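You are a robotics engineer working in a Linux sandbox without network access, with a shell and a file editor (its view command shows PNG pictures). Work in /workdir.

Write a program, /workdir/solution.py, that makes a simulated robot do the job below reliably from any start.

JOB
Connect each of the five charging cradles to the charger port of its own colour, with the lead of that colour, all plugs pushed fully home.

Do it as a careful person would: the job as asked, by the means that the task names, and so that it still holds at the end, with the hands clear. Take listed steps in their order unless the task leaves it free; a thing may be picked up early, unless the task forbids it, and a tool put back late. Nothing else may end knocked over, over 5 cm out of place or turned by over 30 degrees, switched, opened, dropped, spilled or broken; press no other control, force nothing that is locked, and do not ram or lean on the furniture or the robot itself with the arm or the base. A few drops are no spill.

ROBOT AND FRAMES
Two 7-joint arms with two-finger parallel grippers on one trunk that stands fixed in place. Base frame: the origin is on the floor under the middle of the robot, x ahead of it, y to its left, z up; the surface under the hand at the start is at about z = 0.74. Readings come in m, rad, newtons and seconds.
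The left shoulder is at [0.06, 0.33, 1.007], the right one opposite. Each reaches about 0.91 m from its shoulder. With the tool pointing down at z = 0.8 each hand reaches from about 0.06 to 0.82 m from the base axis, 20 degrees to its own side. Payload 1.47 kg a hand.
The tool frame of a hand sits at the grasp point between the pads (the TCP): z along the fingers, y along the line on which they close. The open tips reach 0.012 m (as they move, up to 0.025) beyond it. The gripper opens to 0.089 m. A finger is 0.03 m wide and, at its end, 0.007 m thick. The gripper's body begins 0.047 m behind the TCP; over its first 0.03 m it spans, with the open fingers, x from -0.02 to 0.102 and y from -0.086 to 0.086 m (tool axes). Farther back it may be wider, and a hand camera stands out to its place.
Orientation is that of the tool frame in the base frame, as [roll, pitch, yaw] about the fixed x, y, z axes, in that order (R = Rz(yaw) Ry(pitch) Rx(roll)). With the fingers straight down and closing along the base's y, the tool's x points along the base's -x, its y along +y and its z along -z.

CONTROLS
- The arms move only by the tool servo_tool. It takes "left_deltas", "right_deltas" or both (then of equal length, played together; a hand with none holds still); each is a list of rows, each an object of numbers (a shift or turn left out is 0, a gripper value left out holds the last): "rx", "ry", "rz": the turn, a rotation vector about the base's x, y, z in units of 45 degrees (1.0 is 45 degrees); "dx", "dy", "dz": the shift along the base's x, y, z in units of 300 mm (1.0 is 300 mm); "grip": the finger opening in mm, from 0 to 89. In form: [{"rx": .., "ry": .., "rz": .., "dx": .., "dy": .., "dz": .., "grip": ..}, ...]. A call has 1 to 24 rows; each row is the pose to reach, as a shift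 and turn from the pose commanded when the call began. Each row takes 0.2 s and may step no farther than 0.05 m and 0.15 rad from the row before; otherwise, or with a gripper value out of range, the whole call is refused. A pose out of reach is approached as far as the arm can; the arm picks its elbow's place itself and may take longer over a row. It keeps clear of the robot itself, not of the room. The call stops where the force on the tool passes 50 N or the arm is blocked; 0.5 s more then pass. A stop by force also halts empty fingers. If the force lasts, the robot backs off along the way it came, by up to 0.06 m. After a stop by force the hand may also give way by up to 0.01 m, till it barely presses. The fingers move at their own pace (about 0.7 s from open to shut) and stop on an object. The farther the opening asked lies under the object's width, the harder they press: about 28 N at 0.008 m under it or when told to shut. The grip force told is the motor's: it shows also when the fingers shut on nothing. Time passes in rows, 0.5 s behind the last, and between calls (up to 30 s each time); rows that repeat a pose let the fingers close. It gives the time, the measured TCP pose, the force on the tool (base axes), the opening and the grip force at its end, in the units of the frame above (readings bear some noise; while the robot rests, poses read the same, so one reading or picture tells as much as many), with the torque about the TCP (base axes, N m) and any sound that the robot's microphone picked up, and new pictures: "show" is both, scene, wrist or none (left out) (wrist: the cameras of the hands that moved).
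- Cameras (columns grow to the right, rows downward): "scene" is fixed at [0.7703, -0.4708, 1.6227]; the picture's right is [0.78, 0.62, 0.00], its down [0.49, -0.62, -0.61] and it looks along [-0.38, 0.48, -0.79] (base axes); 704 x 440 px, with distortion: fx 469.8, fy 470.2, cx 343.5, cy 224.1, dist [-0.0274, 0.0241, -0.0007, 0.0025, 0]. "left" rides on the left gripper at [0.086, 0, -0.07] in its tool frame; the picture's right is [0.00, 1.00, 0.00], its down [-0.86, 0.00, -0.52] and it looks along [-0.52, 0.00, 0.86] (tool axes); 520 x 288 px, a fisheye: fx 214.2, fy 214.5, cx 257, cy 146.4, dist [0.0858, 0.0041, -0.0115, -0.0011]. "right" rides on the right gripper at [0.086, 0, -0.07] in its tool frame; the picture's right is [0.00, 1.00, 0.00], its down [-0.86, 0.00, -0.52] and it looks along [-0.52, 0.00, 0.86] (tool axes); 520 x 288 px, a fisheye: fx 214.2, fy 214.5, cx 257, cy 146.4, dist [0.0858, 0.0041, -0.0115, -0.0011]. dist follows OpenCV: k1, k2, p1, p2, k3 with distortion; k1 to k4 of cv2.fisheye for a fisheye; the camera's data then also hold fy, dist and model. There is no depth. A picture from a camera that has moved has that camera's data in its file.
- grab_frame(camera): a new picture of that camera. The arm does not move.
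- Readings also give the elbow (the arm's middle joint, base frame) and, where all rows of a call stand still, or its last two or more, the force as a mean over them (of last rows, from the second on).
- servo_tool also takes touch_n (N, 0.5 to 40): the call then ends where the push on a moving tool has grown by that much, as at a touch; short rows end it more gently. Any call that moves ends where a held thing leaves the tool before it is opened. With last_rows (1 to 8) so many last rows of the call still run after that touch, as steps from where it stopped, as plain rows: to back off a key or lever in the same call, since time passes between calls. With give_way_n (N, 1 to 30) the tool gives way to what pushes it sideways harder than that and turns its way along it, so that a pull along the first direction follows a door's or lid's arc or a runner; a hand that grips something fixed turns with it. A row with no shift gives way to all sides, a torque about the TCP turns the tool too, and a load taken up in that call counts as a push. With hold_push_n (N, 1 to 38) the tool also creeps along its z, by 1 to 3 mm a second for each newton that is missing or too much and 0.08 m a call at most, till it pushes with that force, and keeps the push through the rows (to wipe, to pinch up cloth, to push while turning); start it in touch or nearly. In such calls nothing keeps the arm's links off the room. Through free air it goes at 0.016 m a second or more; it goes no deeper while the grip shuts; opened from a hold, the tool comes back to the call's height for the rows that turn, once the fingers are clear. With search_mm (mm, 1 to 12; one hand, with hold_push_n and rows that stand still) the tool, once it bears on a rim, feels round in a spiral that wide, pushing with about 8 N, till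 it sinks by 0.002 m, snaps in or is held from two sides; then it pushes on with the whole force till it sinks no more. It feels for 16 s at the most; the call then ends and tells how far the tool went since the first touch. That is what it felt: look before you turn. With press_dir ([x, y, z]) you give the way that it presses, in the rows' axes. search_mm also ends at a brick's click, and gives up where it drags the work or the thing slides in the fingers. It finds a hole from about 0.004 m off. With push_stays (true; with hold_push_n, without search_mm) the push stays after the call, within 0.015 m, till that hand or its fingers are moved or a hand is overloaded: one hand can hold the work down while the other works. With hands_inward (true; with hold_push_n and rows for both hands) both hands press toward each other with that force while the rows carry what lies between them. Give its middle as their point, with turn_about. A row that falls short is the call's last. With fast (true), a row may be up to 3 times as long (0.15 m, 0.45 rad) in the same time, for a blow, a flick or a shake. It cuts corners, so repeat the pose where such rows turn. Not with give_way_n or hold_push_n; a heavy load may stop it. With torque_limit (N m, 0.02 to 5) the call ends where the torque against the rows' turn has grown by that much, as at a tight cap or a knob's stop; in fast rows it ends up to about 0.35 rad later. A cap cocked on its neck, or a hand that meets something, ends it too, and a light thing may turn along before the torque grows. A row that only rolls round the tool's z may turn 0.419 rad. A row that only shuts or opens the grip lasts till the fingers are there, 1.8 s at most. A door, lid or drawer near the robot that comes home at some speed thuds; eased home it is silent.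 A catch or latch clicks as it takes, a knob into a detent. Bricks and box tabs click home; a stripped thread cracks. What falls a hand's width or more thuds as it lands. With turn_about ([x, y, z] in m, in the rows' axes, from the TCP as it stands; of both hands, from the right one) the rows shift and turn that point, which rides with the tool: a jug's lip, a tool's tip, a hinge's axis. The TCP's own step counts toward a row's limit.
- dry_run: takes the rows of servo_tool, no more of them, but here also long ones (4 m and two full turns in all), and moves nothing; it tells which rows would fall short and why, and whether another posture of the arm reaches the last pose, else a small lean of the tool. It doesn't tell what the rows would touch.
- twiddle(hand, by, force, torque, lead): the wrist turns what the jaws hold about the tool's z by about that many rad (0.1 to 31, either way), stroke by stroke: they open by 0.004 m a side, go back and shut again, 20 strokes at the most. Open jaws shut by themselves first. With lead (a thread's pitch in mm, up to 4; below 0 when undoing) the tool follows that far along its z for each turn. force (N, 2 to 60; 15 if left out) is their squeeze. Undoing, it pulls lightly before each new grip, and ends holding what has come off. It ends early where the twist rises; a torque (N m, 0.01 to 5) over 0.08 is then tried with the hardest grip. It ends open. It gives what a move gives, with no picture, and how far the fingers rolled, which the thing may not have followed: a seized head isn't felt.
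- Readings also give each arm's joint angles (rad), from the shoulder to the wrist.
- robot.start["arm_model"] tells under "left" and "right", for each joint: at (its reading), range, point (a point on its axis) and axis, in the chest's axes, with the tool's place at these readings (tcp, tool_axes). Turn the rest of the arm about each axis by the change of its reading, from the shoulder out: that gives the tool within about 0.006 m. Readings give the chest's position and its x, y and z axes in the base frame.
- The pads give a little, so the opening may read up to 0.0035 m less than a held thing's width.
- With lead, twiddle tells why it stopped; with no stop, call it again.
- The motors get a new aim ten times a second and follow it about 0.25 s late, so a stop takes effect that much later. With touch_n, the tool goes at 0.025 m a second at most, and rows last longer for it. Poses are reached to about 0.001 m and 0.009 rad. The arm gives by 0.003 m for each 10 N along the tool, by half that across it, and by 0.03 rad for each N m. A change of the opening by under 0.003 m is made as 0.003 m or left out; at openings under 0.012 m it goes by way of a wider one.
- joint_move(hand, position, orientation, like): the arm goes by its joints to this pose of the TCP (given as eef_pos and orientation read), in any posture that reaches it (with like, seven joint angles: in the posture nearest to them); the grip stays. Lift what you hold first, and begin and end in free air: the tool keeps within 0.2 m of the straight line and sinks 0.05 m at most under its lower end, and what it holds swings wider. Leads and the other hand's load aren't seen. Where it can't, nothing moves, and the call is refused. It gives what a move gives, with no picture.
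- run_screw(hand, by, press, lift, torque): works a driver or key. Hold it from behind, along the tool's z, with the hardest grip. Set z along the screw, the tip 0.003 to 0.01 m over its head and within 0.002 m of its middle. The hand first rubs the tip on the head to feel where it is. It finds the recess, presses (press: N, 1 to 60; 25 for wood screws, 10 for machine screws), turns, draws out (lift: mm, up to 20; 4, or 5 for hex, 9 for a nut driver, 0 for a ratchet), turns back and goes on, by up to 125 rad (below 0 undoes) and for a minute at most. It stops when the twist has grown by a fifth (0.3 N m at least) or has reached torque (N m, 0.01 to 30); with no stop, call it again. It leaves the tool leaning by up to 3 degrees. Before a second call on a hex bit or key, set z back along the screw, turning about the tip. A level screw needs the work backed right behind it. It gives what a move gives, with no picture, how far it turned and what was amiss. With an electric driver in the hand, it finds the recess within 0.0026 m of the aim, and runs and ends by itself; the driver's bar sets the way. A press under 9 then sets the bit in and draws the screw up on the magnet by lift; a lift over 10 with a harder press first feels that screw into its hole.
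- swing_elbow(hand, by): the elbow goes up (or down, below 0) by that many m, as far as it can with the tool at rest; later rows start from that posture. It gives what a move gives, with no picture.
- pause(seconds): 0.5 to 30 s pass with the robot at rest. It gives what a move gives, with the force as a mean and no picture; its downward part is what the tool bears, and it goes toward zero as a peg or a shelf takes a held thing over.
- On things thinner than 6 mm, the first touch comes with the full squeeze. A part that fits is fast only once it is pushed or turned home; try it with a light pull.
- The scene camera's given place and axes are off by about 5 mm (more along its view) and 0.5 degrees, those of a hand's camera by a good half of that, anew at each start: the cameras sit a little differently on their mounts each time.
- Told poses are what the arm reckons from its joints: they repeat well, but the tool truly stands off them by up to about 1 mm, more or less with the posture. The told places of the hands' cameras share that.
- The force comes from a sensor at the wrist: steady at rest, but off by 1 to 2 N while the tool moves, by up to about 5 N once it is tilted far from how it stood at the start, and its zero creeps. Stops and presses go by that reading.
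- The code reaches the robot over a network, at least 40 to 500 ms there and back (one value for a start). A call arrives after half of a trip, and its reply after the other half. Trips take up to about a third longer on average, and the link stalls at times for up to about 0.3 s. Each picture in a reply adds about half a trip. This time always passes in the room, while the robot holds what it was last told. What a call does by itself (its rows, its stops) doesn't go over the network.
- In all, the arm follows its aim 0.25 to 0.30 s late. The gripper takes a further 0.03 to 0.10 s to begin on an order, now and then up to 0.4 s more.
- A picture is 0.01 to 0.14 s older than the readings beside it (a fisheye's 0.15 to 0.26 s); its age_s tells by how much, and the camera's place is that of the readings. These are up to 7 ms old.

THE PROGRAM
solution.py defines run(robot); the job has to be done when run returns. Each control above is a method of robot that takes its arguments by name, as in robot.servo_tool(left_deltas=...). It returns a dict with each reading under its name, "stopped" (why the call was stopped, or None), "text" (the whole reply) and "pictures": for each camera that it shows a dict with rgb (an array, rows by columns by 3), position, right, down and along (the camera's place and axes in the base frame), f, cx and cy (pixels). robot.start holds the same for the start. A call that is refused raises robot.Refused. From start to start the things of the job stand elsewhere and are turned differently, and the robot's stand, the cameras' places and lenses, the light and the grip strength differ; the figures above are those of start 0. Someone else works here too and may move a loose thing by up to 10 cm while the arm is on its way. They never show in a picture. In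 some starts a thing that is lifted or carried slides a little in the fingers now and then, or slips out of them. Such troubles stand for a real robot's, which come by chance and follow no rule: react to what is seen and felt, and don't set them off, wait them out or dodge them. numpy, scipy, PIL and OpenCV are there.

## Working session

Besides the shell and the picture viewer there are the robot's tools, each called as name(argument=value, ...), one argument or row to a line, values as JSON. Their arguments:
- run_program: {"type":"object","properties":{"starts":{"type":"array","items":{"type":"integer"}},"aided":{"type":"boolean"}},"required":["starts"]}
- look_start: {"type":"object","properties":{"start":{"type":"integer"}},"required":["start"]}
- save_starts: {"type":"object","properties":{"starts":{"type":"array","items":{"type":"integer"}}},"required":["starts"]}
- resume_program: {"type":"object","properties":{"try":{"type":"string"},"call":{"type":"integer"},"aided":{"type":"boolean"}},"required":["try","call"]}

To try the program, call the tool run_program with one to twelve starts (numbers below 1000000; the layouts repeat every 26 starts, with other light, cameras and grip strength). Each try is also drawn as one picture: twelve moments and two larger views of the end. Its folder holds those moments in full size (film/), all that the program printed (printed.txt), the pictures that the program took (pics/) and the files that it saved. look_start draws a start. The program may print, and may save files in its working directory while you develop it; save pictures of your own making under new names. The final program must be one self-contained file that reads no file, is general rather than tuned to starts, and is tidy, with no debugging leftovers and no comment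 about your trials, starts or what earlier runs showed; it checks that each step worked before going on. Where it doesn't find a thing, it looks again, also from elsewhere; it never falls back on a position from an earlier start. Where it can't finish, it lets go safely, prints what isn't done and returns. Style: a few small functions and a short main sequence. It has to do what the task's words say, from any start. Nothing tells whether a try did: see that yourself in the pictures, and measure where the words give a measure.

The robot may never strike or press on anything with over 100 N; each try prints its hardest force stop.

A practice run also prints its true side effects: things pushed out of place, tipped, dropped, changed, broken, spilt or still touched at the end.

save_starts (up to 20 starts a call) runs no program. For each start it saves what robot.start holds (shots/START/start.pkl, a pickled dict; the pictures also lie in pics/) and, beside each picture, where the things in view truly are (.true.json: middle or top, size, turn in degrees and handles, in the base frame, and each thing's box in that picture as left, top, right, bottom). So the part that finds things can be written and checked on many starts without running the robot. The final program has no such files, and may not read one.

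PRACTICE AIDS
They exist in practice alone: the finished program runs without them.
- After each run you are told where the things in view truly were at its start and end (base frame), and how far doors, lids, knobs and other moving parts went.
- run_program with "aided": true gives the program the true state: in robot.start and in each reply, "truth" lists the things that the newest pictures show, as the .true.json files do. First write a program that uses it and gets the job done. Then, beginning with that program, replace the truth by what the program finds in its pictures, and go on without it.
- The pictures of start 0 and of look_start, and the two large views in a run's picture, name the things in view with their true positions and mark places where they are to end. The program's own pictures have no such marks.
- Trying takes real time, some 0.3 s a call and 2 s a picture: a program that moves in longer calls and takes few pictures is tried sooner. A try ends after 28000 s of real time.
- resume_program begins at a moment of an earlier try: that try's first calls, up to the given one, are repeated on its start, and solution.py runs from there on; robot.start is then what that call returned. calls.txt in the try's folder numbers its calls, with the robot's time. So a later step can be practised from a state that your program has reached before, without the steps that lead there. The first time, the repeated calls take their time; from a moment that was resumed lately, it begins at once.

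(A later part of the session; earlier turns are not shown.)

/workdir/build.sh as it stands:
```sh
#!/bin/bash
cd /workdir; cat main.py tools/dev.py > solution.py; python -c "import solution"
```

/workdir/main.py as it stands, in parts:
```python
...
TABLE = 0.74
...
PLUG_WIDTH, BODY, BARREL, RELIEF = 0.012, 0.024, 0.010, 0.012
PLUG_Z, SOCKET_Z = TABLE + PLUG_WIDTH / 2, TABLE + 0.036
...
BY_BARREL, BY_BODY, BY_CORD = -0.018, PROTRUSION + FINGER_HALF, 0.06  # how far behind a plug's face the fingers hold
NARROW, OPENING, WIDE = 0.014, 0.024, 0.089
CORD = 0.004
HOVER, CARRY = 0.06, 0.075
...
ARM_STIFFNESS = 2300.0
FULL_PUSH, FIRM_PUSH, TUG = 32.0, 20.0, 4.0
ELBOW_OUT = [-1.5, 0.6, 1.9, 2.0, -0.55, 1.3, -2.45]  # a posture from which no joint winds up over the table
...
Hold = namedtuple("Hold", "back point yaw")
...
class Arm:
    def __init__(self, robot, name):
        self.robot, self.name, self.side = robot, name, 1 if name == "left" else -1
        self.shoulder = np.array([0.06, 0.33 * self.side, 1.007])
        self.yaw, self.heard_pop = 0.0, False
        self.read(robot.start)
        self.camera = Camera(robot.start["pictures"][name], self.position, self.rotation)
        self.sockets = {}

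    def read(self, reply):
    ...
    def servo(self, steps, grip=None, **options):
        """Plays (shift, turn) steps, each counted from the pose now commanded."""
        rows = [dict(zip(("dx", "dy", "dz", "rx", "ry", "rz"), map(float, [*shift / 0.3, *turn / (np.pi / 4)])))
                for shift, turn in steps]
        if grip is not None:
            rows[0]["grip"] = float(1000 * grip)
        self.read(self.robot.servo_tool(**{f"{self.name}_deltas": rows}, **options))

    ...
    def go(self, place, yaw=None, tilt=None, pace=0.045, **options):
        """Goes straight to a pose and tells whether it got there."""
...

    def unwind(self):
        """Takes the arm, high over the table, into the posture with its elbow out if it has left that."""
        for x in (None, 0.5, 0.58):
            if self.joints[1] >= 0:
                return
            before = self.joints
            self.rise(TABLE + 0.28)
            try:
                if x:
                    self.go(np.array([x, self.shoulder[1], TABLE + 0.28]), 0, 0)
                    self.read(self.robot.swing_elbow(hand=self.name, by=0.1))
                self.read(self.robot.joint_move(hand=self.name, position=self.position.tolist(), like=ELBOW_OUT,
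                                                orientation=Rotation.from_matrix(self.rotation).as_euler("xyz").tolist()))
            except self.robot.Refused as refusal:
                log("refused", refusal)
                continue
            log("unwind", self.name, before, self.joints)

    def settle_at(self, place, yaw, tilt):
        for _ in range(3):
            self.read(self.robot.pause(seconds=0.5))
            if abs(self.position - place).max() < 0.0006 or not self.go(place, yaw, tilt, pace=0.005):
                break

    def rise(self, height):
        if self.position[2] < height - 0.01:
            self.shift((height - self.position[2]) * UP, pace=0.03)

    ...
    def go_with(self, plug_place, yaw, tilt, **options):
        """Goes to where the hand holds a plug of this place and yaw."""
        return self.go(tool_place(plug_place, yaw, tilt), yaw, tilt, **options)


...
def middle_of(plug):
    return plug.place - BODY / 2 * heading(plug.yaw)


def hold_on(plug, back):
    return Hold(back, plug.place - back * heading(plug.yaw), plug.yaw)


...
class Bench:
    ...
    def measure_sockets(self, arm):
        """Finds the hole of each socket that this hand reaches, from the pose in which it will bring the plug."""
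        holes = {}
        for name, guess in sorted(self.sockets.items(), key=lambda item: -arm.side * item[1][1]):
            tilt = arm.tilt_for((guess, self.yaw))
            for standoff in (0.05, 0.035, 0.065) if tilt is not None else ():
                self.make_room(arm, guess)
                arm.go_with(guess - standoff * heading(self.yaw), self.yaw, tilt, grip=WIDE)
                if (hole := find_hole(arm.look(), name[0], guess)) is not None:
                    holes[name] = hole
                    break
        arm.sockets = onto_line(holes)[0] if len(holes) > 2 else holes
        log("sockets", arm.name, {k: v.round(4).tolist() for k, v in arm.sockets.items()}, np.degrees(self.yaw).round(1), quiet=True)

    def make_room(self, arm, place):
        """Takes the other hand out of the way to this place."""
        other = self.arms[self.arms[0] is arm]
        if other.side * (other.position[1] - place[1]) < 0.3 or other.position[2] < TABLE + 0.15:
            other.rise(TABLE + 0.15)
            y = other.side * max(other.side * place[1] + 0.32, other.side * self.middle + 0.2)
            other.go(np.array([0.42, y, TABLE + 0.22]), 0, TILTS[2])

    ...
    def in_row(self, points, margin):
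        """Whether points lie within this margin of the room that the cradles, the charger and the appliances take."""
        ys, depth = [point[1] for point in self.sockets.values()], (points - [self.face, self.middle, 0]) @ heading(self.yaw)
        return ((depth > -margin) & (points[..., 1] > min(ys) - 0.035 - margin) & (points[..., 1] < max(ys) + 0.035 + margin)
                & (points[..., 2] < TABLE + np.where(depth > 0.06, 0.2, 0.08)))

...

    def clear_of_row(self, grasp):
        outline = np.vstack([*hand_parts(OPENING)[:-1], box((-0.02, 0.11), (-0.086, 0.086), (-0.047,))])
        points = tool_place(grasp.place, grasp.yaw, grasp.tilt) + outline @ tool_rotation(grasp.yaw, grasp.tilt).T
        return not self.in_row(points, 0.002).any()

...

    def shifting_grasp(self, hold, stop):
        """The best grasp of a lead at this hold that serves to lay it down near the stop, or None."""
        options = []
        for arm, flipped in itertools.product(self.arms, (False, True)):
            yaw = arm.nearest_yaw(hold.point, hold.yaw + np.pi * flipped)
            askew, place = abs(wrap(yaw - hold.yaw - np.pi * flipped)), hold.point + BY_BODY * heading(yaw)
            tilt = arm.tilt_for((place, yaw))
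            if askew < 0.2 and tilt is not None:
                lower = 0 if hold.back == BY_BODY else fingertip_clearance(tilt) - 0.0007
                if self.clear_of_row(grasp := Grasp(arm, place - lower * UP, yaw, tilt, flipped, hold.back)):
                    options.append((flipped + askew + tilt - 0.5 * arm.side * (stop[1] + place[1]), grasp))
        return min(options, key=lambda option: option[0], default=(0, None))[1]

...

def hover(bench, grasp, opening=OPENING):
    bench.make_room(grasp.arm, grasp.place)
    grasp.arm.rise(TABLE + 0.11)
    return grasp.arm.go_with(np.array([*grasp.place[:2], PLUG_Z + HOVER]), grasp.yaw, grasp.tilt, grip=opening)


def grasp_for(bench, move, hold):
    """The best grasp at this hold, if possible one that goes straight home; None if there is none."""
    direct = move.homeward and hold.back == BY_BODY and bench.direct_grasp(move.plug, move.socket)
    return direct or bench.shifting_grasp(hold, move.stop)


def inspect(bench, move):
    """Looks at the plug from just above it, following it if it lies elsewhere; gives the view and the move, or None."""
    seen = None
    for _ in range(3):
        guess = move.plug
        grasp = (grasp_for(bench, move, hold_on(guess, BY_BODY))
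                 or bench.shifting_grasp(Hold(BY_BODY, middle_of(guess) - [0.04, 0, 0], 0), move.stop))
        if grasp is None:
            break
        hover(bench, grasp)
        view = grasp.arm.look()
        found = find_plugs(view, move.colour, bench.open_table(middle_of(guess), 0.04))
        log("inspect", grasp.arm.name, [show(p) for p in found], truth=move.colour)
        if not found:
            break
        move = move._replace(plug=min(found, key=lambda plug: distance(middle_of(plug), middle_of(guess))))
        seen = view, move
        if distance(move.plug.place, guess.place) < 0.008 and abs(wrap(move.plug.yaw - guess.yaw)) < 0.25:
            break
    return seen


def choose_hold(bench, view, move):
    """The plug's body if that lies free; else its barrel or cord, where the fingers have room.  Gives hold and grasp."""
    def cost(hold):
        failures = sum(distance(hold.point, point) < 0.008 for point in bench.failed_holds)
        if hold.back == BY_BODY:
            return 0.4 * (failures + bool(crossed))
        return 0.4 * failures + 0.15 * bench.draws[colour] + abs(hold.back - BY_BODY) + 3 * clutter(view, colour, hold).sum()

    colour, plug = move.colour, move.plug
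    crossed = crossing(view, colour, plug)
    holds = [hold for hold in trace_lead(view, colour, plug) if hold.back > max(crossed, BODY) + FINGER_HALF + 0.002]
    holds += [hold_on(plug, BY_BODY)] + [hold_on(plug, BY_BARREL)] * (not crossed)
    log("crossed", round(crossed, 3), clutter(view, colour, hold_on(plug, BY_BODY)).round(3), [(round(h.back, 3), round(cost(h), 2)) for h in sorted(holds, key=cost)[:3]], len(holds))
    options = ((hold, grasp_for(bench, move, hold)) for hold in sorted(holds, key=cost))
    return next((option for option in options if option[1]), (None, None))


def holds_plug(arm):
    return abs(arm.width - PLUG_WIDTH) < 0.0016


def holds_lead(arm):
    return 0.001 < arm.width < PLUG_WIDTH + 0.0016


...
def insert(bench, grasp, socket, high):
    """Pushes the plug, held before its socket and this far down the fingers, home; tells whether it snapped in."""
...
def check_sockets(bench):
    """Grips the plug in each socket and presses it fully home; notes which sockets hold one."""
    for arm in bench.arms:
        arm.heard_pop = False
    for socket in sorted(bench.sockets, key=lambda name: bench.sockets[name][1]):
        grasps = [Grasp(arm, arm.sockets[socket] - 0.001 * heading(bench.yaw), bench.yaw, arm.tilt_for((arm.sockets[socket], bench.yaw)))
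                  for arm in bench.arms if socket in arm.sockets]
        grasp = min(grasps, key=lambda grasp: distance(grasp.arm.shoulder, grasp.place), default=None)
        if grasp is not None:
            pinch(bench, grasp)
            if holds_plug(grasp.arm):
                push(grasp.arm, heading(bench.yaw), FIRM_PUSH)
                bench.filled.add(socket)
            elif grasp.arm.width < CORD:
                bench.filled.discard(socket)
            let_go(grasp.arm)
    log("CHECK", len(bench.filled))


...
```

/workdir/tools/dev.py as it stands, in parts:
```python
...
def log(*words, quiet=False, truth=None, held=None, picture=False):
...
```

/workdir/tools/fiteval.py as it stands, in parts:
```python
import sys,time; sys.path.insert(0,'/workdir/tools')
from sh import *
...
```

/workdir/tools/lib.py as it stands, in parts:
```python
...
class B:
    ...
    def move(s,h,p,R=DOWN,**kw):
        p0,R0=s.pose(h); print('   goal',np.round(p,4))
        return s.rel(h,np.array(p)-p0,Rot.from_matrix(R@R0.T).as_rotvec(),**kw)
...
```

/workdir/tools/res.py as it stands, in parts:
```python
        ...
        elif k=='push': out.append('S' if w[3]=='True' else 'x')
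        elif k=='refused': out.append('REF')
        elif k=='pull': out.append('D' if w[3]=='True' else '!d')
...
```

View /workdir/v/a.png

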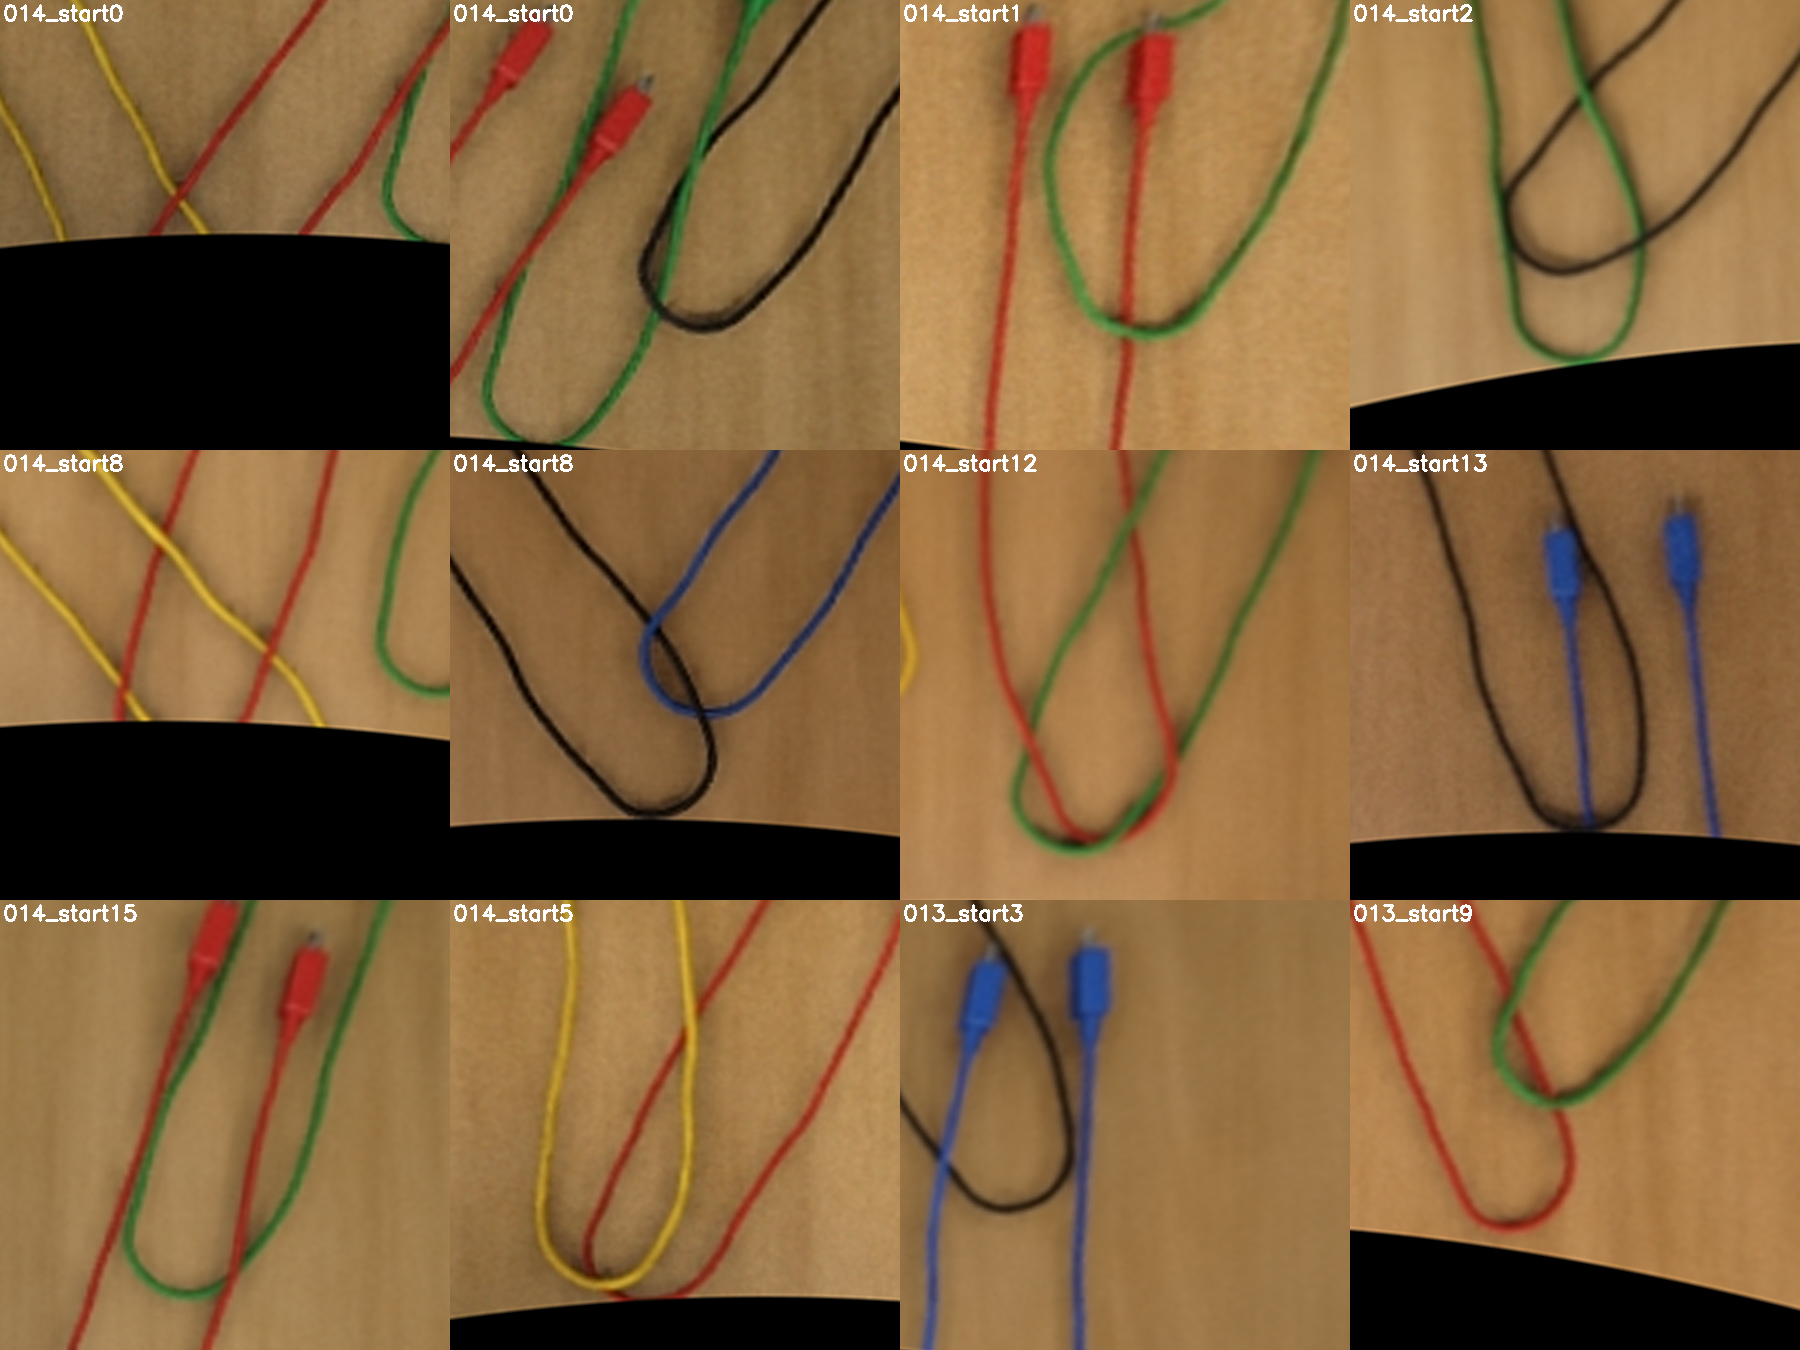

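```bash
cd /workdir; cat > tools/ed.py <<'E'
s=open('/workdir/main.py').read()
def rep(a,b,n=1):
    global s
    assert s.count(a)>=1,a
    assert n is None or s.count(a)==n,(a,s.count(a))
    s=s.replace(a,b)
def between(a,b,new):
    global s
    i=s.index(a); j=s.index(b,i); s=s[:i]+new+s[j:]
def save(): open('/workdir/main.py','w').write(s)
E
cat > /tmp/edit2.py <<'E'
import sys; sys.path.insert(0,'/workdir/tools')
from ed import *
rep('FULL_PUSH, FIRM_PUSH, TUG = 32.0, 20.0, 4.0','FULL_PUSH, FIRM_PUSH, TUG = 32.0, 18.0, 4.0')
rep('self.yaw, self.heard_pop = 0.0, False','self.yaw, self.shut, self.heard_pop = 0.0, False, False')
rep('''            rows[0]["grip"] = float(1000 * grip)''','''            rows[0]["grip"], self.shut = float(1000 * grip), grip == 0''')
rep('return abs(arm.width - PLUG_WIDTH) < 0.0016','return arm.shut and abs(arm.width - PLUG_WIDTH) < 0.0016')
rep('return 0.001 < arm.width < PLUG_WIDTH + 0.0016','return arm.shut and 0.001 < arm.width < PLUG_WIDTH + 0.0016')
between('    def unwind(self):','    def settle_at','''    def wound_up(self):
        """Whether the arm has drifted into a posture in which a joint soon comes to its end."""
        return self.joints[1] < 0.1 or max(abs(self.joints[0]), abs(self.joints[2])) > 2.65

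    def unwind(self):
        """Takes the arm, high over the table, into the posture with its elbow out if it has left that."""
        for x in (0.45, 0.5, 0.55):
            if not self.wound_up():
                return
            before = self.joints
            self.rise(TABLE + 0.28)
            self.go(np.array([x, self.side * max(self.side * self.position[1], 0.25), TABLE + 0.28]), 0, 0)
            try:
                if x > 0.45:
                    self.read(self.robot.swing_elbow(hand=self.name, by=0.1))
                self.read(self.robot.joint_move(hand=self.name, position=self.position.tolist(), like=ELBOW_OUT,
                                                orientation=Rotation.from_matrix(self.rotation).as_euler("xyz").tolist()))
            except self.robot.Refused as refusal:
                log("refused", refusal)
                continue
            log("unwind", self.name, before, self.joints)

''')
rep('''        holes = {}
''','''        holes = {}
        self.make_room(arm, arm.shoulder * 0.75)
        arm.unwind()
''')
between('def hover(','def grasp_for','''def hover(bench, grasp, opening=OPENING):
    """Brings the open hand above a grasp, by way of a fresh posture if the arm winds up; tells whether it got there."""
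    arm = grasp.arm
    for last_try in (False, True):
        bench.make_room(arm, grasp.place)
        arm.rise(TABLE + 0.11)
        arrived = arm.go_with(np.array([*grasp.place[:2], PLUG_Z + HOVER]), grasp.yaw, grasp.tilt, grip=opening)
        if last_try or not arm.wound_up():
            return arrived
        arm.unwind()


''')
# clearance as a last resort
rep('def clear_of_row(self, grasp):','def clear_of_row(self, grasp, margin=ROW_MARGINS[0]):')
rep('self.in_row(points, 0.002).any()','self.in_row(points, margin).any()')
rep('def shifting_grasp(self, hold, stop):','def shifting_grasp(self, hold, stop, margin=ROW_MARGINS[0]):')
rep('flipped, hold.back)):','flipped, hold.back), margin):')
rep('def grasp_for(bench, move, hold):','def grasp_for(bench, move, hold, margin=ROW_MARGINS[0]):')
rep('return direct or bench.shifting_grasp(hold, move.stop)','return direct or bench.shifting_grasp(hold, move.stop, margin)')
rep('TILTS = ','ROW_MARGINS = (0.002, -0.02)  # round the generous outline of the hand: the usual one, and a last resort\nTILTS = ')
rep('''        grasp = (grasp_for(bench, move, hold_on(guess, BY_BODY))
                 or bench.shifting_grasp(Hold(BY_BODY, middle_of(guess) - [0.04, 0, 0], 0), move.stop))
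''','''        behind = (bench.shifting_grasp(Hold(BY_BODY, middle_of(guess) - [back, 0, 0], 0), move.stop) for back in (0.03, 0.06, 0.09))
        grasp = grasp_for(bench, move, hold_on(guess, BY_BODY)) or next(filter(None, behind), None)
''')
rep('''    options = ((hold, grasp_for(bench, move, hold)) for hold in sorted(holds, key=cost))
''','''    choices = sorted((cost(hold) + 0.5 * (margin < 0), margin, hold.back, hold) for hold in holds for margin in ROW_MARGINS)
    options = ((hold, grasp_for(bench, move, hold, margin)) for _, margin, _, hold in choices)
''')
rep('''            elif grasp.arm.width < CORD:''','''            elif grasp.arm.shut and grasp.arm.width < CORD:''')
save()
E
python /tmp/edit2.py && ./build.sh; sed -i "s/elif k=='refused'/elif k=='unwind': out.append('u')\n        elif k=='refused'/" tools/res.py; grep -h -E 'unwind|refused' runs/014_start12/log.txt | head -5
```

```text
   4.3 #1 unwind left [1.07, -0.485, -0.4, 2.061, -0.183, 1.536, -2.426] [-1.646, 0.621, 2.475, 2.049, -0.368, 1.6, -2.225]
  19.1 #13 refused it found no way there; nothing moved
  28.7 #16 unwind right [1.382, -0.597, -0.812, 2.155, -0.424, 1.436, -2.416] [-1.566, 0.695, 1.918, 1.988, -0.651, 1.457, -2.615]
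 135.7 #105 unwind left [2.037, -1.337, -1.07, 2.21, -1.07, 1.812, -1.913] [-1.56, 0.663, 2.169, 2.171, -0.545, 1.414, -2.323]
2948.4 #1922 unwind left [-0.483, -0.384, 0.731, 2.314, 0.278, 1.138, -3.051] [-1.564, 0.663, 2.169, 2.169, -0.545, 1.412, -2.328]
```

run_program(
  starts=[16,17,18,19,20,21,22,23,24,25,4,12],
  aided=true,
)

```text
start 16: the program ran to its end; ended at 3909 s after 2580 calls; force stops 0; side effects: none; picture: runs/015_start16/film.png
truly, at the start (base frame, m): red lead middle [0.452, 0.176, 0.742]; red plug middle [0.571, 0.135, 0.746], turned -120.0 degrees; red plug middle [0.547, 0.093, 0.746], turned -120.0 degrees; blue lead middle [0.385, -0.229, 0.742]; blue plug middle [0.501, -0.276, 0.746], turned -123.0 degrees; blue plug middle [0.475, -0.317, 0.746], turned -123.0 degrees; green lead middle [0.444, -0.068, 0.744]; green plug middle [0.54, 0.01, 0.746], turned -66.0 degrees; green plug middle [0.565, -0.032, 0.746], turned -62.0 degrees; yellow lead middle [0.443, 0.28, 0.742]; yellow plug middle [0.561, 0.322, 0.746], turned -82.0 degrees; yellow plug middle [0.568, 0.274, 0.746], turned -82.0 degrees; black lead middle [0.427, -0.098, 0.743]; black plug middle [0.548, -0.127, 0.746], turned -114.0 degrees; black plug middle [0.529, -0.171, 0.746], turned -110.0 degrees; honey stirrer middle [0.756, -0.305, 0.831], turned -90.0 degrees
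truly, at the end (base frame, m): red lead middle [0.562, 0.143, 0.756]; red plug middle [0.65, 0.3, 0.776], turned -90.0 degrees; red plug middle [0.65, -0.014, 0.776], turned -90.0 degrees; blue lead middle [0.553, 0.058, 0.762]; blue plug middle [0.65, 0.205, 0.776], turned -90.0 degrees; blue plug middle [0.65, -0.086, 0.776], turned -90.0 degrees; green lead middle [0.477, -0.003, 0.755]; green plug middle [0.298, -0.097, 0.724], turned 148.0 degrees; green plug middle [0.65, 0.11, 0.776], turned 91.0 degrees; yellow lead middle [0.542, -0.094, 0.756]; yellow plug middle [0.65, 0.022, 0.776], turned -89.0 degrees; yellow plug middle [0.65, -0.21, 0.776], turned -90.0 degrees; black lead middle [0.544, -0.152, 0.768]; black plug middle [0.449, -0.095, 0.746], turned -52.0 degrees; black plug middle [0.65, -0.305, 0.775], turned -90.0 degrees; milk whisk middle [0.756, 0.3, 0.828], turned -90.0 degrees
not done: the green port is not plugged in
not done: the black port is not plugged in
clock 3909 wall 3525 calls 2580

start 17: the program ran to its end; ended at 1421 s after 873 calls; force stops 0; side effects: none; picture: runs/015_start17/film.png
truly, at the start (base frame, m): red lead middle [0.432, 0.165, 0.742]; red plug middle [0.551, 0.126, 0.746], turned -120.0 degrees; red plug middle [0.528, 0.084, 0.746], turned -120.0 degrees; blue lead middle [0.504, -0.321, 0.742]; blue plug middle [0.616, -0.377, 0.746], turned -128.0 degrees; blue plug middle [0.587, -0.415, 0.746], turned -128.0 degrees; green lead middle [0.495, -0.037, 0.742]; green plug middle [0.62, -0.028, 0.746], turned -97.0 degrees; green plug middle [0.614, -0.076, 0.746], turned -97.0 degrees; yellow lead middle [0.414, 0.268, 0.742]; yellow plug middle [0.528, 0.32, 0.746],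 turned -75.0 degrees; yellow plug middle [0.54, 0.274, 0.746], turned -76.0 degrees; black lead middle [0.407, -0.126, 0.742]; black plug middle [0.527, -0.092, 0.746], turned -85.0 degrees; black plug middle [0.532, -0.14, 0.746], turned -85.0 degrees
truly, at the end (base frame, m): red lead middle [0.562, 0.142, 0.756]; red plug middle [0.65, 0.3, 0.776], turned -90.0 degrees; red plug middle [0.65, -0.014, 0.776], turned -90.0 degrees; blue lead middle [0.554, 0.057, 0.759]; blue plug middle [0.65, 0.205, 0.776], turned -90.0 degrees; blue plug middle [0.65, -0.086, 0.776], turned -90.0 degrees; green lead middle [0.543, -0.006, 0.755]; green plug middle [0.65, 0.11, 0.776], turned -90.0 degrees; green plug middle [0.65, -0.122, 0.776], turned -90.0 degrees; yellow lead middle [0.542, -0.093, 0.757]; yellow plug middle [0.65, 0.022, 0.776], turned -89.0 degrees; yellow plug middle [0.65, -0.21, 0.776], turned -90.0 degrees; black lead middle [0.547, -0.177, 0.756]; black plug middle [0.65, -0.05, 0.776], turned -90.0 degrees; black plug middle [0.65, -0.305, 0.776], turned -90.0 degrees; milk whisk middle [0.756, 0.3, 0.828], turned -90.0 degrees
clock 1421 wall 1445 calls 873

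start 18: the program ran to its end; ended at 1034 s after 691 calls; force stops 0; side effects: none; picture: runs/015_start18/film.png
truly, at the start (base frame, m): red lead middle [0.487, 0.109, 0.742]; red plug middle [0.58, 0.194, 0.746], turned -58.0 degrees; red plug middle [0.605, 0.153, 0.746], turned -58.0 degrees; blue lead middle [0.479, -0.327, 0.742]; blue plug middle [0.595, -0.279, 0.746], turned -78.0 degrees; blue plug middle [0.604, -0.326, 0.746], turned -79.0 degrees; green lead middle [0.453, -0.059, 0.742]; green plug middle [0.578, -0.057, 0.746], turned -100.0 degrees; green plug middle [0.57, -0.104, 0.746], turned -100.0 degrees; yellow lead middle [0.376, 0.27, 0.742]; yellow plug middle [0.479, 0.342, 0.746], turned -66.0 degrees; yellow plug middle [0.499, 0.298, 0.746], turned -66.0 degrees; black lead middle [0.468, -0.152, 0.742]; black plug middle [0.591, -0.173, 0.746], turned -110.0 degrees; black plug middle [0.574, -0.218, 0.746], turned -110.0 degrees
truly, at the end (base frame, m): red lead middle [0.562, 0.193, 0.757]; red plug middle [0.65, 0.35, 0.776], turned -90.0 degrees; red plug middle [0.65, 0.036, 0.776], turned -90.0 degrees; blue lead middle [0.554, 0.108, 0.759]; blue plug middle [0.65, 0.255, 0.776], turned -90.0 degrees; blue plug middle [0.65, -0.036, 0.776], turned -90.0 degrees; green lead middle [0.543, 0.044, 0.755]; green plug middle [0.65, 0.16, 0.776], turned -90.0 degrees; green plug middle [0.65, -0.072, 0.776], turned -90.0 degrees; yellow lead middle [0.542, -0.044, 0.757]; yellow plug middle [0.65, 0.072, 0.776], turned -89.0 degrees; yellow plug middle [0.65, -0.16, 0.776], turned -90.0 degrees; black lead middle [0.546, -0.127, 0.756]; black plug middle [0.65, 0.0, 0.776], turned -89.0 degrees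; black plug middle [0.65, -0.255, 0.776], turned -90.0 degrees; milk whisk middle [0.756, 0.35, 0.828], turned -90.0 degrees
clock 1034 wall 1118 calls 691

start 19: the program ran to its end; ended at 1080 s after 658 calls; force stops 0; side effects: none; picture: runs/015_start19/film.png
truly, at the start (base frame, m): red lead middle [0.434, 0.217, 0.742]; red plug middle [0.551, 0.263, 0.746], turned -79.0 degrees; red plug middle [0.56, 0.216, 0.746], turned -79.0 degrees; blue lead middle [0.439, -0.222, 0.742]; blue plug middle [0.564, -0.235, 0.746], turned -107.0 degrees; blue plug middle [0.55, -0.281, 0.746], turned -107.0 degrees; green lead middle [0.488, 0.006, 0.742]; green plug middle [0.605, 0.051, 0.746], turned -80.0 degrees; green plug middle [0.613, 0.003, 0.746], turned -80.0 degrees; yellow lead middle [0.461, 0.443, 0.742]; yellow plug middle [0.586, 0.446, 0.746], turned -100.0 degrees; yellow plug middle [0.578, 0.399, 0.746], turned -100.0 degrees; black lead middle [0.419, -0.083, 0.742]; black plug middle [0.544, -0.098, 0.746], turned -108.0 degrees; black plug middle [0.529, -0.144, 0.746], turned -108.0 degrees; candle lighter middle [0.756, -0.11, 0.832], turned -90.0 degrees
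truly, at the end (base frame, m): red lead middle [0.561, 0.241, 0.757]; red plug middle [0.65, 0.4, 0.776], turned -90.0 degrees; red plug middle [0.65, 0.086, 0.776], turned -90.0 degrees; blue lead middle [0.554, 0.158, 0.759]; blue plug middle [0.65, 0.305, 0.776], turned -90.0 degrees; blue plug middle [0.65, 0.014, 0.776], turned -90.0 degrees; green lead middle [0.543, 0.094, 0.754]; green plug middle [0.65, 0.21, 0.776], turned -90.0 degrees; green plug middle [0.65, -0.022, 0.776], turned -90.0 degrees; yellow lead middle [0.542, 0.009, 0.757]; yellow plug middle [0.65, 0.122, 0.776], turned -90.0 degrees; yellow plug middle [0.65, -0.11, 0.776], turned -90.0 degrees; black lead middle [0.547, -0.077, 0.757]; black plug middle [0.65, 0.05, 0.776], turned -90.0 degrees; black plug middle [0.65, -0.205, 0.776], turned -90.0 degrees; milk whisk middle [0.756, 0.4, 0.828], turned -90.0 degrees
clock 1080 wall 1161 calls 658

start 20: the program ran to its end; ended at 1401 s after 837 calls; force stops 0; side effects: none; picture: runs/015_start20/film.png
truly, at the start (base frame, m): red lead middle [0.541, 0.141, 0.742]; red plug middle [0.654, 0.089, 0.746], turned -126.0 degrees; red plug middle [0.627, 0.049, 0.746], turned -126.0 degrees; blue lead middle [0.568, -0.368, 0.742]; blue plug middle [0.693, -0.364, 0.746], turned -99.0 degrees; blue plug middle [0.685, -0.411, 0.746], turned -99.0 degrees; green lead middle [0.493, 0.018, 0.742]; green plug middle [0.615, -0.011, 0.746], turned -115.0 degrees; green plug middle [0.595, -0.055, 0.746], turned -115.0 degrees; yellow lead middle [0.448, 0.234, 0.743]; yellow plug middle [0.574, 0.236, 0.746], turned -100.0 degrees; yellow plug middle [0.565, 0.187, 0.746], turned -103.0 degrees; black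 lead middle [0.465, -0.269, 0.742]; black plug middle [0.568, -0.198, 0.746], turned -66.0 degrees; black plug middle [0.587, -0.242, 0.746], turned -66.0 degrees
truly, at the end (base frame, m): red lead middle [0.611, 0.143, 0.757]; red plug middle [0.7, 0.3, 0.776], turned -90.0 degrees; red plug middle [0.7, -0.014, 0.776], turned -90.0 degrees; blue lead middle [0.604, 0.058, 0.759]; blue plug middle [0.7, 0.205, 0.776], turned -90.0 degrees; blue plug middle [0.7, -0.086, 0.776], turned -90.0 degrees; green lead middle [0.593, -0.005, 0.754]; green plug middle [0.7, 0.11, 0.775], turned -90.0 degrees; green plug middle [0.7, -0.122, 0.776], turned -90.0 degrees; yellow lead middle [0.592, -0.092, 0.757]; yellow plug middle [0.7, 0.022, 0.776], turned -90.0 degrees; yellow plug middle [0.7, -0.21, 0.776], turned -90.0 degrees; black lead middle [0.597, -0.177, 0.756]; black plug middle [0.7, -0.05, 0.776], turned -90.0 degrees; black plug middle [0.7, -0.305, 0.776], turned -91.0 degrees; milk whisk middle [0.806, 0.3, 0.828], turned -90.0 degrees
clock 1401 wall 1393 calls 837

start 21: the program ran to its end; ended at 1260 s after 774 calls; force stops 0; side effects: none; picture: runs/015_start21/film.png
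truly, at the start (base frame, m): red lead middle [0.371, 0.255, 0.742]; red plug middle [0.497, 0.249, 0.746], turned -103.0 degrees; red plug middle [0.486, 0.202, 0.746], turned -103.0 degrees; blue lead middle [0.378, -0.213, 0.742]; blue plug middle [0.496, -0.256, 0.746], turned -121.0 degrees; blue plug middle [0.472, -0.298, 0.746], turned -121.0 degrees; green lead middle [0.4, -0.038, 0.742]; green plug middle [0.517, 0.01, 0.746], turned -81.0 degrees; green plug middle [0.524, -0.037, 0.746], turned -82.0 degrees; yellow lead middle [0.387, 0.358, 0.742]; yellow plug middle [0.512, 0.367, 0.746], turned -97.0 degrees; yellow plug middle [0.507, 0.32, 0.746], turned -97.0 degrees; black lead middle [0.42, -0.081, 0.744]; black plug middle [0.538, -0.089, 0.746], turned -107.0 degrees; black plug middle [0.541, -0.129, 0.746], turned -111.0 degrees; candle lighter middle [0.706, -0.11, 0.832], turned -90.0 degrees
truly, at the end (base frame, m): red lead middle [0.511, 0.243, 0.758]; red plug middle [0.6, 0.4, 0.776], turned -90.0 degrees; red plug middle [0.6, 0.086, 0.776], turned -90.0 degrees; blue lead middle [0.504, 0.158, 0.759]; blue plug middle [0.6, 0.305, 0.776], turned -90.0 degrees; blue plug middle [0.6, 0.014, 0.776], turned -90.0 degrees; green lead middle [0.493, 0.094, 0.754]; green plug middle [0.6, 0.21, 0.776], turned -90.0 degrees; green plug middle [0.6, -0.022, 0.776], turned -90.0 degrees; yellow lead middle [0.492, 0.008, 0.757]; yellow plug middle [0.6, 0.122, 0.776], turned -90.0 degrees; yellow plug middle [0.6, -0.11, 0.776], turned -91.0 degrees; black lead middle [0.497, -0.077, 0.757]; black plug middle [0.6, 0.05, 0.776], turned -90.0 degrees; black plug middle [0.6, -0.205, 0.776], turned -90.0 degrees; milk whisk middle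 [0.706, 0.4, 0.828], turned -90.0 degrees
clock 1259 wall 1273 calls 774

start 22: the program ran to its end; ended at 1230 s after 738 calls; force stops 0; side effects: none; picture: runs/015_start22/film.png
truly, at the start (base frame, m): red lead middle [0.405, 0.223, 0.743]; red plug middle [0.525, 0.232, 0.746], turned -100.0 degrees; red plug middle [0.53, 0.193, 0.746], turned -93.0 degrees; blue lead middle [0.505, -0.353, 0.742]; blue plug middle [0.597, -0.266, 0.746], turned -57.0 degrees; blue plug middle [0.622, -0.307, 0.746], turned -57.0 degrees; green lead middle [0.461, 0.099, 0.742]; green plug middle [0.577, 0.144, 0.746], turned -80.0 degrees; green plug middle [0.586, 0.097, 0.746], turned -80.0 degrees; yellow lead middle [0.479, 0.291, 0.743]; yellow plug middle [0.576, 0.37, 0.746], turned -61.0 degrees; yellow plug middle [0.598, 0.327, 0.746], turned -62.0 degrees; black lead middle [0.484, -0.119, 0.742]; black plug middle [0.609, -0.113, 0.746], turned -99.0 degrees; black plug middle [0.602, -0.161, 0.746], turned -99.0 degrees; honey stirrer middle [0.756, -0.205, 0.831], turned -90.0 degrees
truly, at the end (base frame, m): red lead middle [0.562, 0.244, 0.758]; red plug middle [0.65, 0.4, 0.776], turned -90.0 degrees; red plug middle [0.65, 0.086, 0.776], turned -90.0 degrees; blue lead middle [0.554, 0.158, 0.759]; blue plug middle [0.65, 0.305, 0.776], turned -90.0 degrees; blue plug middle [0.65, 0.014, 0.776], turned -90.0 degrees; green lead middle [0.543, 0.093, 0.754]; green plug middle [0.65, 0.21, 0.776], turned -90.0 degrees; green plug middle [0.65, -0.022, 0.776], turned -90.0 degrees; yellow lead middle [0.542, 0.009, 0.759]; yellow plug middle [0.65, 0.122, 0.776], turned -90.0 degrees; yellow plug middle [0.65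, -0.11, 0.776], turned -91.0 degrees; black lead middle [0.547, -0.077, 0.756]; black plug middle [0.65, 0.05, 0.776], turned -90.0 degrees; black plug middle [0.65, -0.205, 0.776], turned -90.0 degrees; milk whisk middle [0.756, 0.4, 0.828], turned -90.0 degrees
clock 1229 wall 1274 calls 737

start 23: the program ran to its end; ended at 1009 s after 668 calls; force stops 0; side effects: none; picture: runs/015_start23/film.png
truly, at the start (base frame, m): red lead middle [0.429, 0.174, 0.743]; red plug middle [0.551, 0.213, 0.746], turned -80.0 degrees; red plug middle [0.552, 0.173, 0.746], turned -84.0 degrees; blue lead middle [0.406, -0.309, 0.742]; blue plug middle [0.514, -0.245, 0.746], turned -70.0 degrees; blue plug middle [0.53, -0.29, 0.746], turned -70.0 degrees; green lead middle [0.442, 0.12, 0.743]; green plug middle [0.568, 0.11, 0.746], turned -103.0 degrees; green plug middle [0.554, 0.064, 0.746], turned -105.0 degrees; yellow lead middle [0.39, 0.344, 0.742]; yellow plug middle [0.516, 0.343, 0.746], turned -102.0 degrees; yellow plug middle [0.506, 0.296, 0.746], turned -102.0 degrees; black lead middle [0.458, -0.11, 0.742]; black plug middle [0.575, -0.156, 0.746], turned -123.0 degrees; black plug middle [0.549, -0.197, 0.746], turned -123.0 degrees; nutmeg grinder middle [0.756, 0.255, 0.818], turned -90.0 degrees
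truly, at the end (base frame, m): red lead middle [0.581, 0.192, 0.762]; red plug middle [0.65, 0.036, 0.776], turned -90.0 degrees; red plug middle [0.65, 0.35, 0.776], turned -89.0 degrees; blue lead middle [0.554, 0.108, 0.758]; blue plug middle [0.65, 0.255, 0.776], turned -90.0 degrees; blue plug middle [0.65, -0.036, 0.776], turned -90.0 degrees; green lead middle [0.557, 0.075, 0.754]; green plug middle [0.65, 0.16, 0.776], turned -90.0 degrees; green plug middle [0.65, -0.072, 0.776], turned -90.0 degrees; yellow lead middle [0.542, -0.043, 0.757]; yellow plug middle [0.65, 0.072, 0.776], turned -89.0 degrees; yellow plug middle [0.65, -0.16, 0.776], turned -90.0 degrees; black lead middle [0.546, -0.127, 0.756]; black plug middle [0.65, 0.0, 0.776], turned -90.0 degrees; black plug middle [0.65, -0.255, 0.776], turned -90.0 degrees; milk whisk middle [0.756, 0.35, 0.828], turned -90.0 degrees
clock 1009 wall 1163 calls 668

start 24: the program ran to its end; ended at 1176 s after 718 calls; force stops 0; side effects: none; picture: runs/015_start24/film.png
truly, at the start (base frame, m): red lead middle [0.463, 0.164, 0.745]; red plug middle [0.598, 0.165, 0.746], turned -96.0 degrees; red plug middle [0.568, 0.109, 0.746], turned -97.0 degrees; blue lead middle [0.496, -0.368, 0.742]; blue plug middle [0.62, -0.348, 0.746], turned -92.0 degrees; blue plug middle [0.619, -0.396, 0.746], turned -92.0 degrees; green lead middle [0.444, -0.032, 0.742]; green plug middle [0.56, 0.024, 0.746], turned -72.0 degrees; green plug middle [0.566, -0.023, 0.746], turned -77.0 degrees; yellow lead middle [0.495, 0.169, 0.742]; yellow plug middle [0.589, 0.25, 0.746], turned -67.0 degrees; yellow plug middle [0.616, 0.209, 0.746], turned -61.0 degrees; black lead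 middle [0.432, -0.095, 0.743]; black plug middle [0.557, -0.076, 0.746], turned -89.0 degrees; black plug middle [0.552, -0.122, 0.746], turned -95.0 degrees; nutmeg grinder middle [0.756, 0.255, 0.818], turned -90.0 degrees
truly, at the end (base frame, m): red lead middle [0.562, 0.193, 0.757]; red plug middle [0.65, 0.35, 0.776], turned -90.0 degrees; red plug middle [0.65, 0.036, 0.776], turned -90.0 degrees; blue lead middle [0.554, 0.107, 0.758]; blue plug middle [0.65, 0.255, 0.776], turned -90.0 degrees; blue plug middle [0.65, -0.036, 0.776], turned -90.0 degrees; green lead middle [0.543, 0.044, 0.756]; green plug middle [0.65, 0.16, 0.776], turned -90.0 degrees; green plug middle [0.65, -0.072, 0.776], turned -90.0 degrees; yellow lead middle [0.542, -0.042, 0.758]; yellow plug middle [0.65, 0.072, 0.776], turned -90.0 degrees; yellow plug middle [0.65, -0.16, 0.776], turned -91.0 degrees; black lead middle [0.547, -0.128, 0.756]; black plug middle [0.65, 0.0, 0.776], turned -90.0 degrees; black plug middle [0.65, -0.255, 0.776], turned -90.0 degrees; milk whisk middle [0.756, 0.35, 0.828], turned -90.0 degrees
clock 1176 wall 1247 calls 718

start 25: the program ran to its end; ended at 1150 s after 670 calls; force stops 0; side effects: none; picture: runs/015_start25/film.png
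truly, at the start (base frame, m): red lead middle [0.464, 0.015, 0.742]; red plug middle [0.566, 0.088, 0.746], turned -65.0 degrees; red plug middle [0.586, 0.044, 0.746], turned -66.0 degrees; blue lead middle [0.375, -0.318, 0.742]; blue plug middle [0.5, -0.3, 0.746], turned -93.0 degrees; blue plug middle [0.497, -0.348, 0.746], turned -93.0 degrees; green lead middle [0.455, -0.09, 0.742]; green plug middle [0.57, -0.041, 0.746], turned -78.0 degrees; green plug middle [0.581, -0.088, 0.746], turned -78.0 degrees; yellow lead middle [0.451, 0.317, 0.742]; yellow plug middle [0.571, 0.28, 0.746], turned -118.0 degrees; yellow plug middle [0.548, 0.238, 0.746], turned -118.0 degrees; black lead middle [0.454, -0.26, 0.742]; black plug middle [0.579, -0.255, 0.746], turned -99.0 degrees; black plug middle [0.572, -0.302, 0.746], turned -99.0 degrees; candle lighter middle [0.756, -0.26, 0.832], turned -90.0 degrees
truly, at the end (base frame, m): red lead middle [0.561, 0.091, 0.757]; red plug middle [0.65, 0.25, 0.776], turned -90.0 degrees; red plug middle [0.65, -0.064, 0.776], turned -90.0 degrees; blue lead middle [0.554, 0.009, 0.758]; blue plug middle [0.65, 0.155, 0.776], turned -90.0 degrees; blue plug middle [0.65, -0.136, 0.776], turned -90.0 degrees; green lead middle [0.543, -0.056, 0.755]; green plug middle [0.65, 0.06, 0.776], turned -90.0 degrees; green plug middle [0.65, -0.172, 0.776], turned -90.0 degrees; yellow lead middle [0.542, -0.142, 0.758]; yellow plug middle [0.65, -0.028, 0.776], turned -90.0 degrees; yellow plug middle [0.65, -0.26, 0.776], turned -90.0 degrees; black lead middle [0.547, -0.228, 0.755]; black plug middle [0.65, -0.1, 0.776], turned -90.0 degrees; black plug middle [0.65, -0.355, 0.776], turned -90.0 degrees; milk whisk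 middle [0.756, 0.25, 0.828], turned -90.0 degrees
clock 1150 wall 1174 calls 670

start 4: the program ran to its end; ended at 1295 s after 885 calls; force stops 0; side effects: none; picture: runs/015_start4/film.png
truly, at the start (base frame, m): red lead middle [0.419, 0.093, 0.742]; red plug middle [0.541, 0.064, 0.746], turned -115.0 degrees; red plug middle [0.521, 0.02, 0.746], turned -115.0 degrees; blue lead middle [0.508, -0.378, 0.742]; blue plug middle [0.63, -0.41, 0.746], turned -116.0 degrees; blue plug middle [0.609, -0.454, 0.746], turned -116.0 degrees; green lead middle [0.424, -0.02, 0.742]; green plug middle [0.539, -0.069, 0.746], turned -124.0 degrees; green plug middle [0.513, -0.109, 0.746], turned -124.0 degrees; yellow lead middle [0.383, 0.221, 0.742]; yellow plug middle [0.497, 0.273, 0.746], turned -76.0 degrees; yellow plug middle [0.509, 0.227, 0.746], turned -76.0 degrees; black lead middle [0.318, -0.196, 0.742]; black plug middle [0.417, -0.119, 0.746], turned -63.0 degrees; black plug middle [0.438, -0.162, 0.746], turned -63.0 degrees; candle lighter middle [0.706, -0.21, 0.832], turned -90.0 degrees
truly, at the end (base frame, m): red lead middle [0.511, 0.145, 0.757]; red plug middle [0.6, 0.3, 0.776], turned -90.0 degrees; red plug middle [0.6, -0.014, 0.776], turned -90.0 degrees; blue lead middle [0.504, 0.058, 0.759]; blue plug middle [0.6, 0.205, 0.776], turned -90.0 degrees; blue plug middle [0.6, -0.086, 0.776], turned -90.0 degrees; green lead middle [0.493, -0.005, 0.755]; green plug middle [0.6, 0.11, 0.776], turned -90.0 degrees; green plug middle [0.6, -0.122, 0.776], turned -90.0 degrees; yellow lead middle [0.492, -0.093, 0.757]; yellow plug middle [0.6, 0.022, 0.776], turned -90.0 degrees; yellow plug middle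 [0.6, -0.21, 0.776], turned -90.0 degrees; black lead middle [0.497, -0.178, 0.757]; black plug middle [0.6, -0.05, 0.776], turned -90.0 degrees; black plug middle [0.6, -0.305, 0.776], turned -90.0 degrees; milk whisk middle [0.706, 0.3, 0.828], turned -90.0 degrees
clock 1295 wall 1429 calls 885

start 12: the program ran to its end; ended at 2943 s after 1767 calls; force stops 0; side effects: none; picture: runs/015_start12/film.png
truly, at the start (base frame, m): red lead middle [0.416, 0.158, 0.744]; red plug middle [0.527, 0.191, 0.746], turned -97.0 degrees; red plug middle [0.549, 0.144, 0.746], turned -87.0 degrees; blue lead middle [0.445, -0.223, 0.742]; blue plug middle [0.566, -0.256, 0.746], turned -117.0 degrees; blue plug middle [0.544, -0.299, 0.746], turned -118.0 degrees; green lead middle [0.402, 0.13, 0.743]; green plug middle [0.525, 0.103, 0.746], turned -116.0 degrees; green plug middle [0.504, 0.058, 0.746], turned -106.0 degrees; yellow lead middle [0.455, 0.289, 0.742]; yellow plug middle [0.541, 0.38, 0.746], turned -55.0 degrees; yellow plug middle [0.569, 0.341, 0.746], turned -55.0 degrees; black lead middle [0.341, -0.152, 0.743]; black plug middle [0.467, -0.101, 0.746], turned -74.0 degrees; black plug middle [0.448, -0.131, 0.746], turned -62.0 degrees; honey stirrer middle [0.706, -0.255, 0.831], turned -90.0 degrees
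truly, at the end (base frame, m): red lead middle [0.541, 0.18, 0.764]; red plug middle [0.6, 0.35, 0.776], turned -90.0 degrees; red plug middle [0.6, 0.036, 0.776], turned -80.0 degrees; blue lead middle [0.522, 0.097, 0.756]; blue plug middle [0.6, 0.255, 0.776], turned -90.0 degrees; blue plug middle [0.6, -0.036, 0.776], turned -90.0 degrees; green lead middle [0.539, 0.082, 0.763]; green plug middle [0.6, 0.16, 0.776], turned 34.0 degrees; green plug middle [0.6, -0.072, 0.776], turned -90.0 degrees; yellow lead middle [0.532, -0.036, 0.764]; yellow plug middle [0.6, -0.16, 0.776], turned -90.0 degrees; yellow plug middle [0.6, 0.072, 0.776], turned -90.0 degrees; black lead middle [0.498, -0.131, 0.754]; black plug middle [0.6, 0.0, 0.776], turned -90.0 degrees; black plug middle [0.6, -0.255, 0.776], turned -90.0 degrees; milk whisk middle [0.706, 0.35, 0.828], turned -90.0 degrees
clock 2943 wall 2998 calls 1767
```

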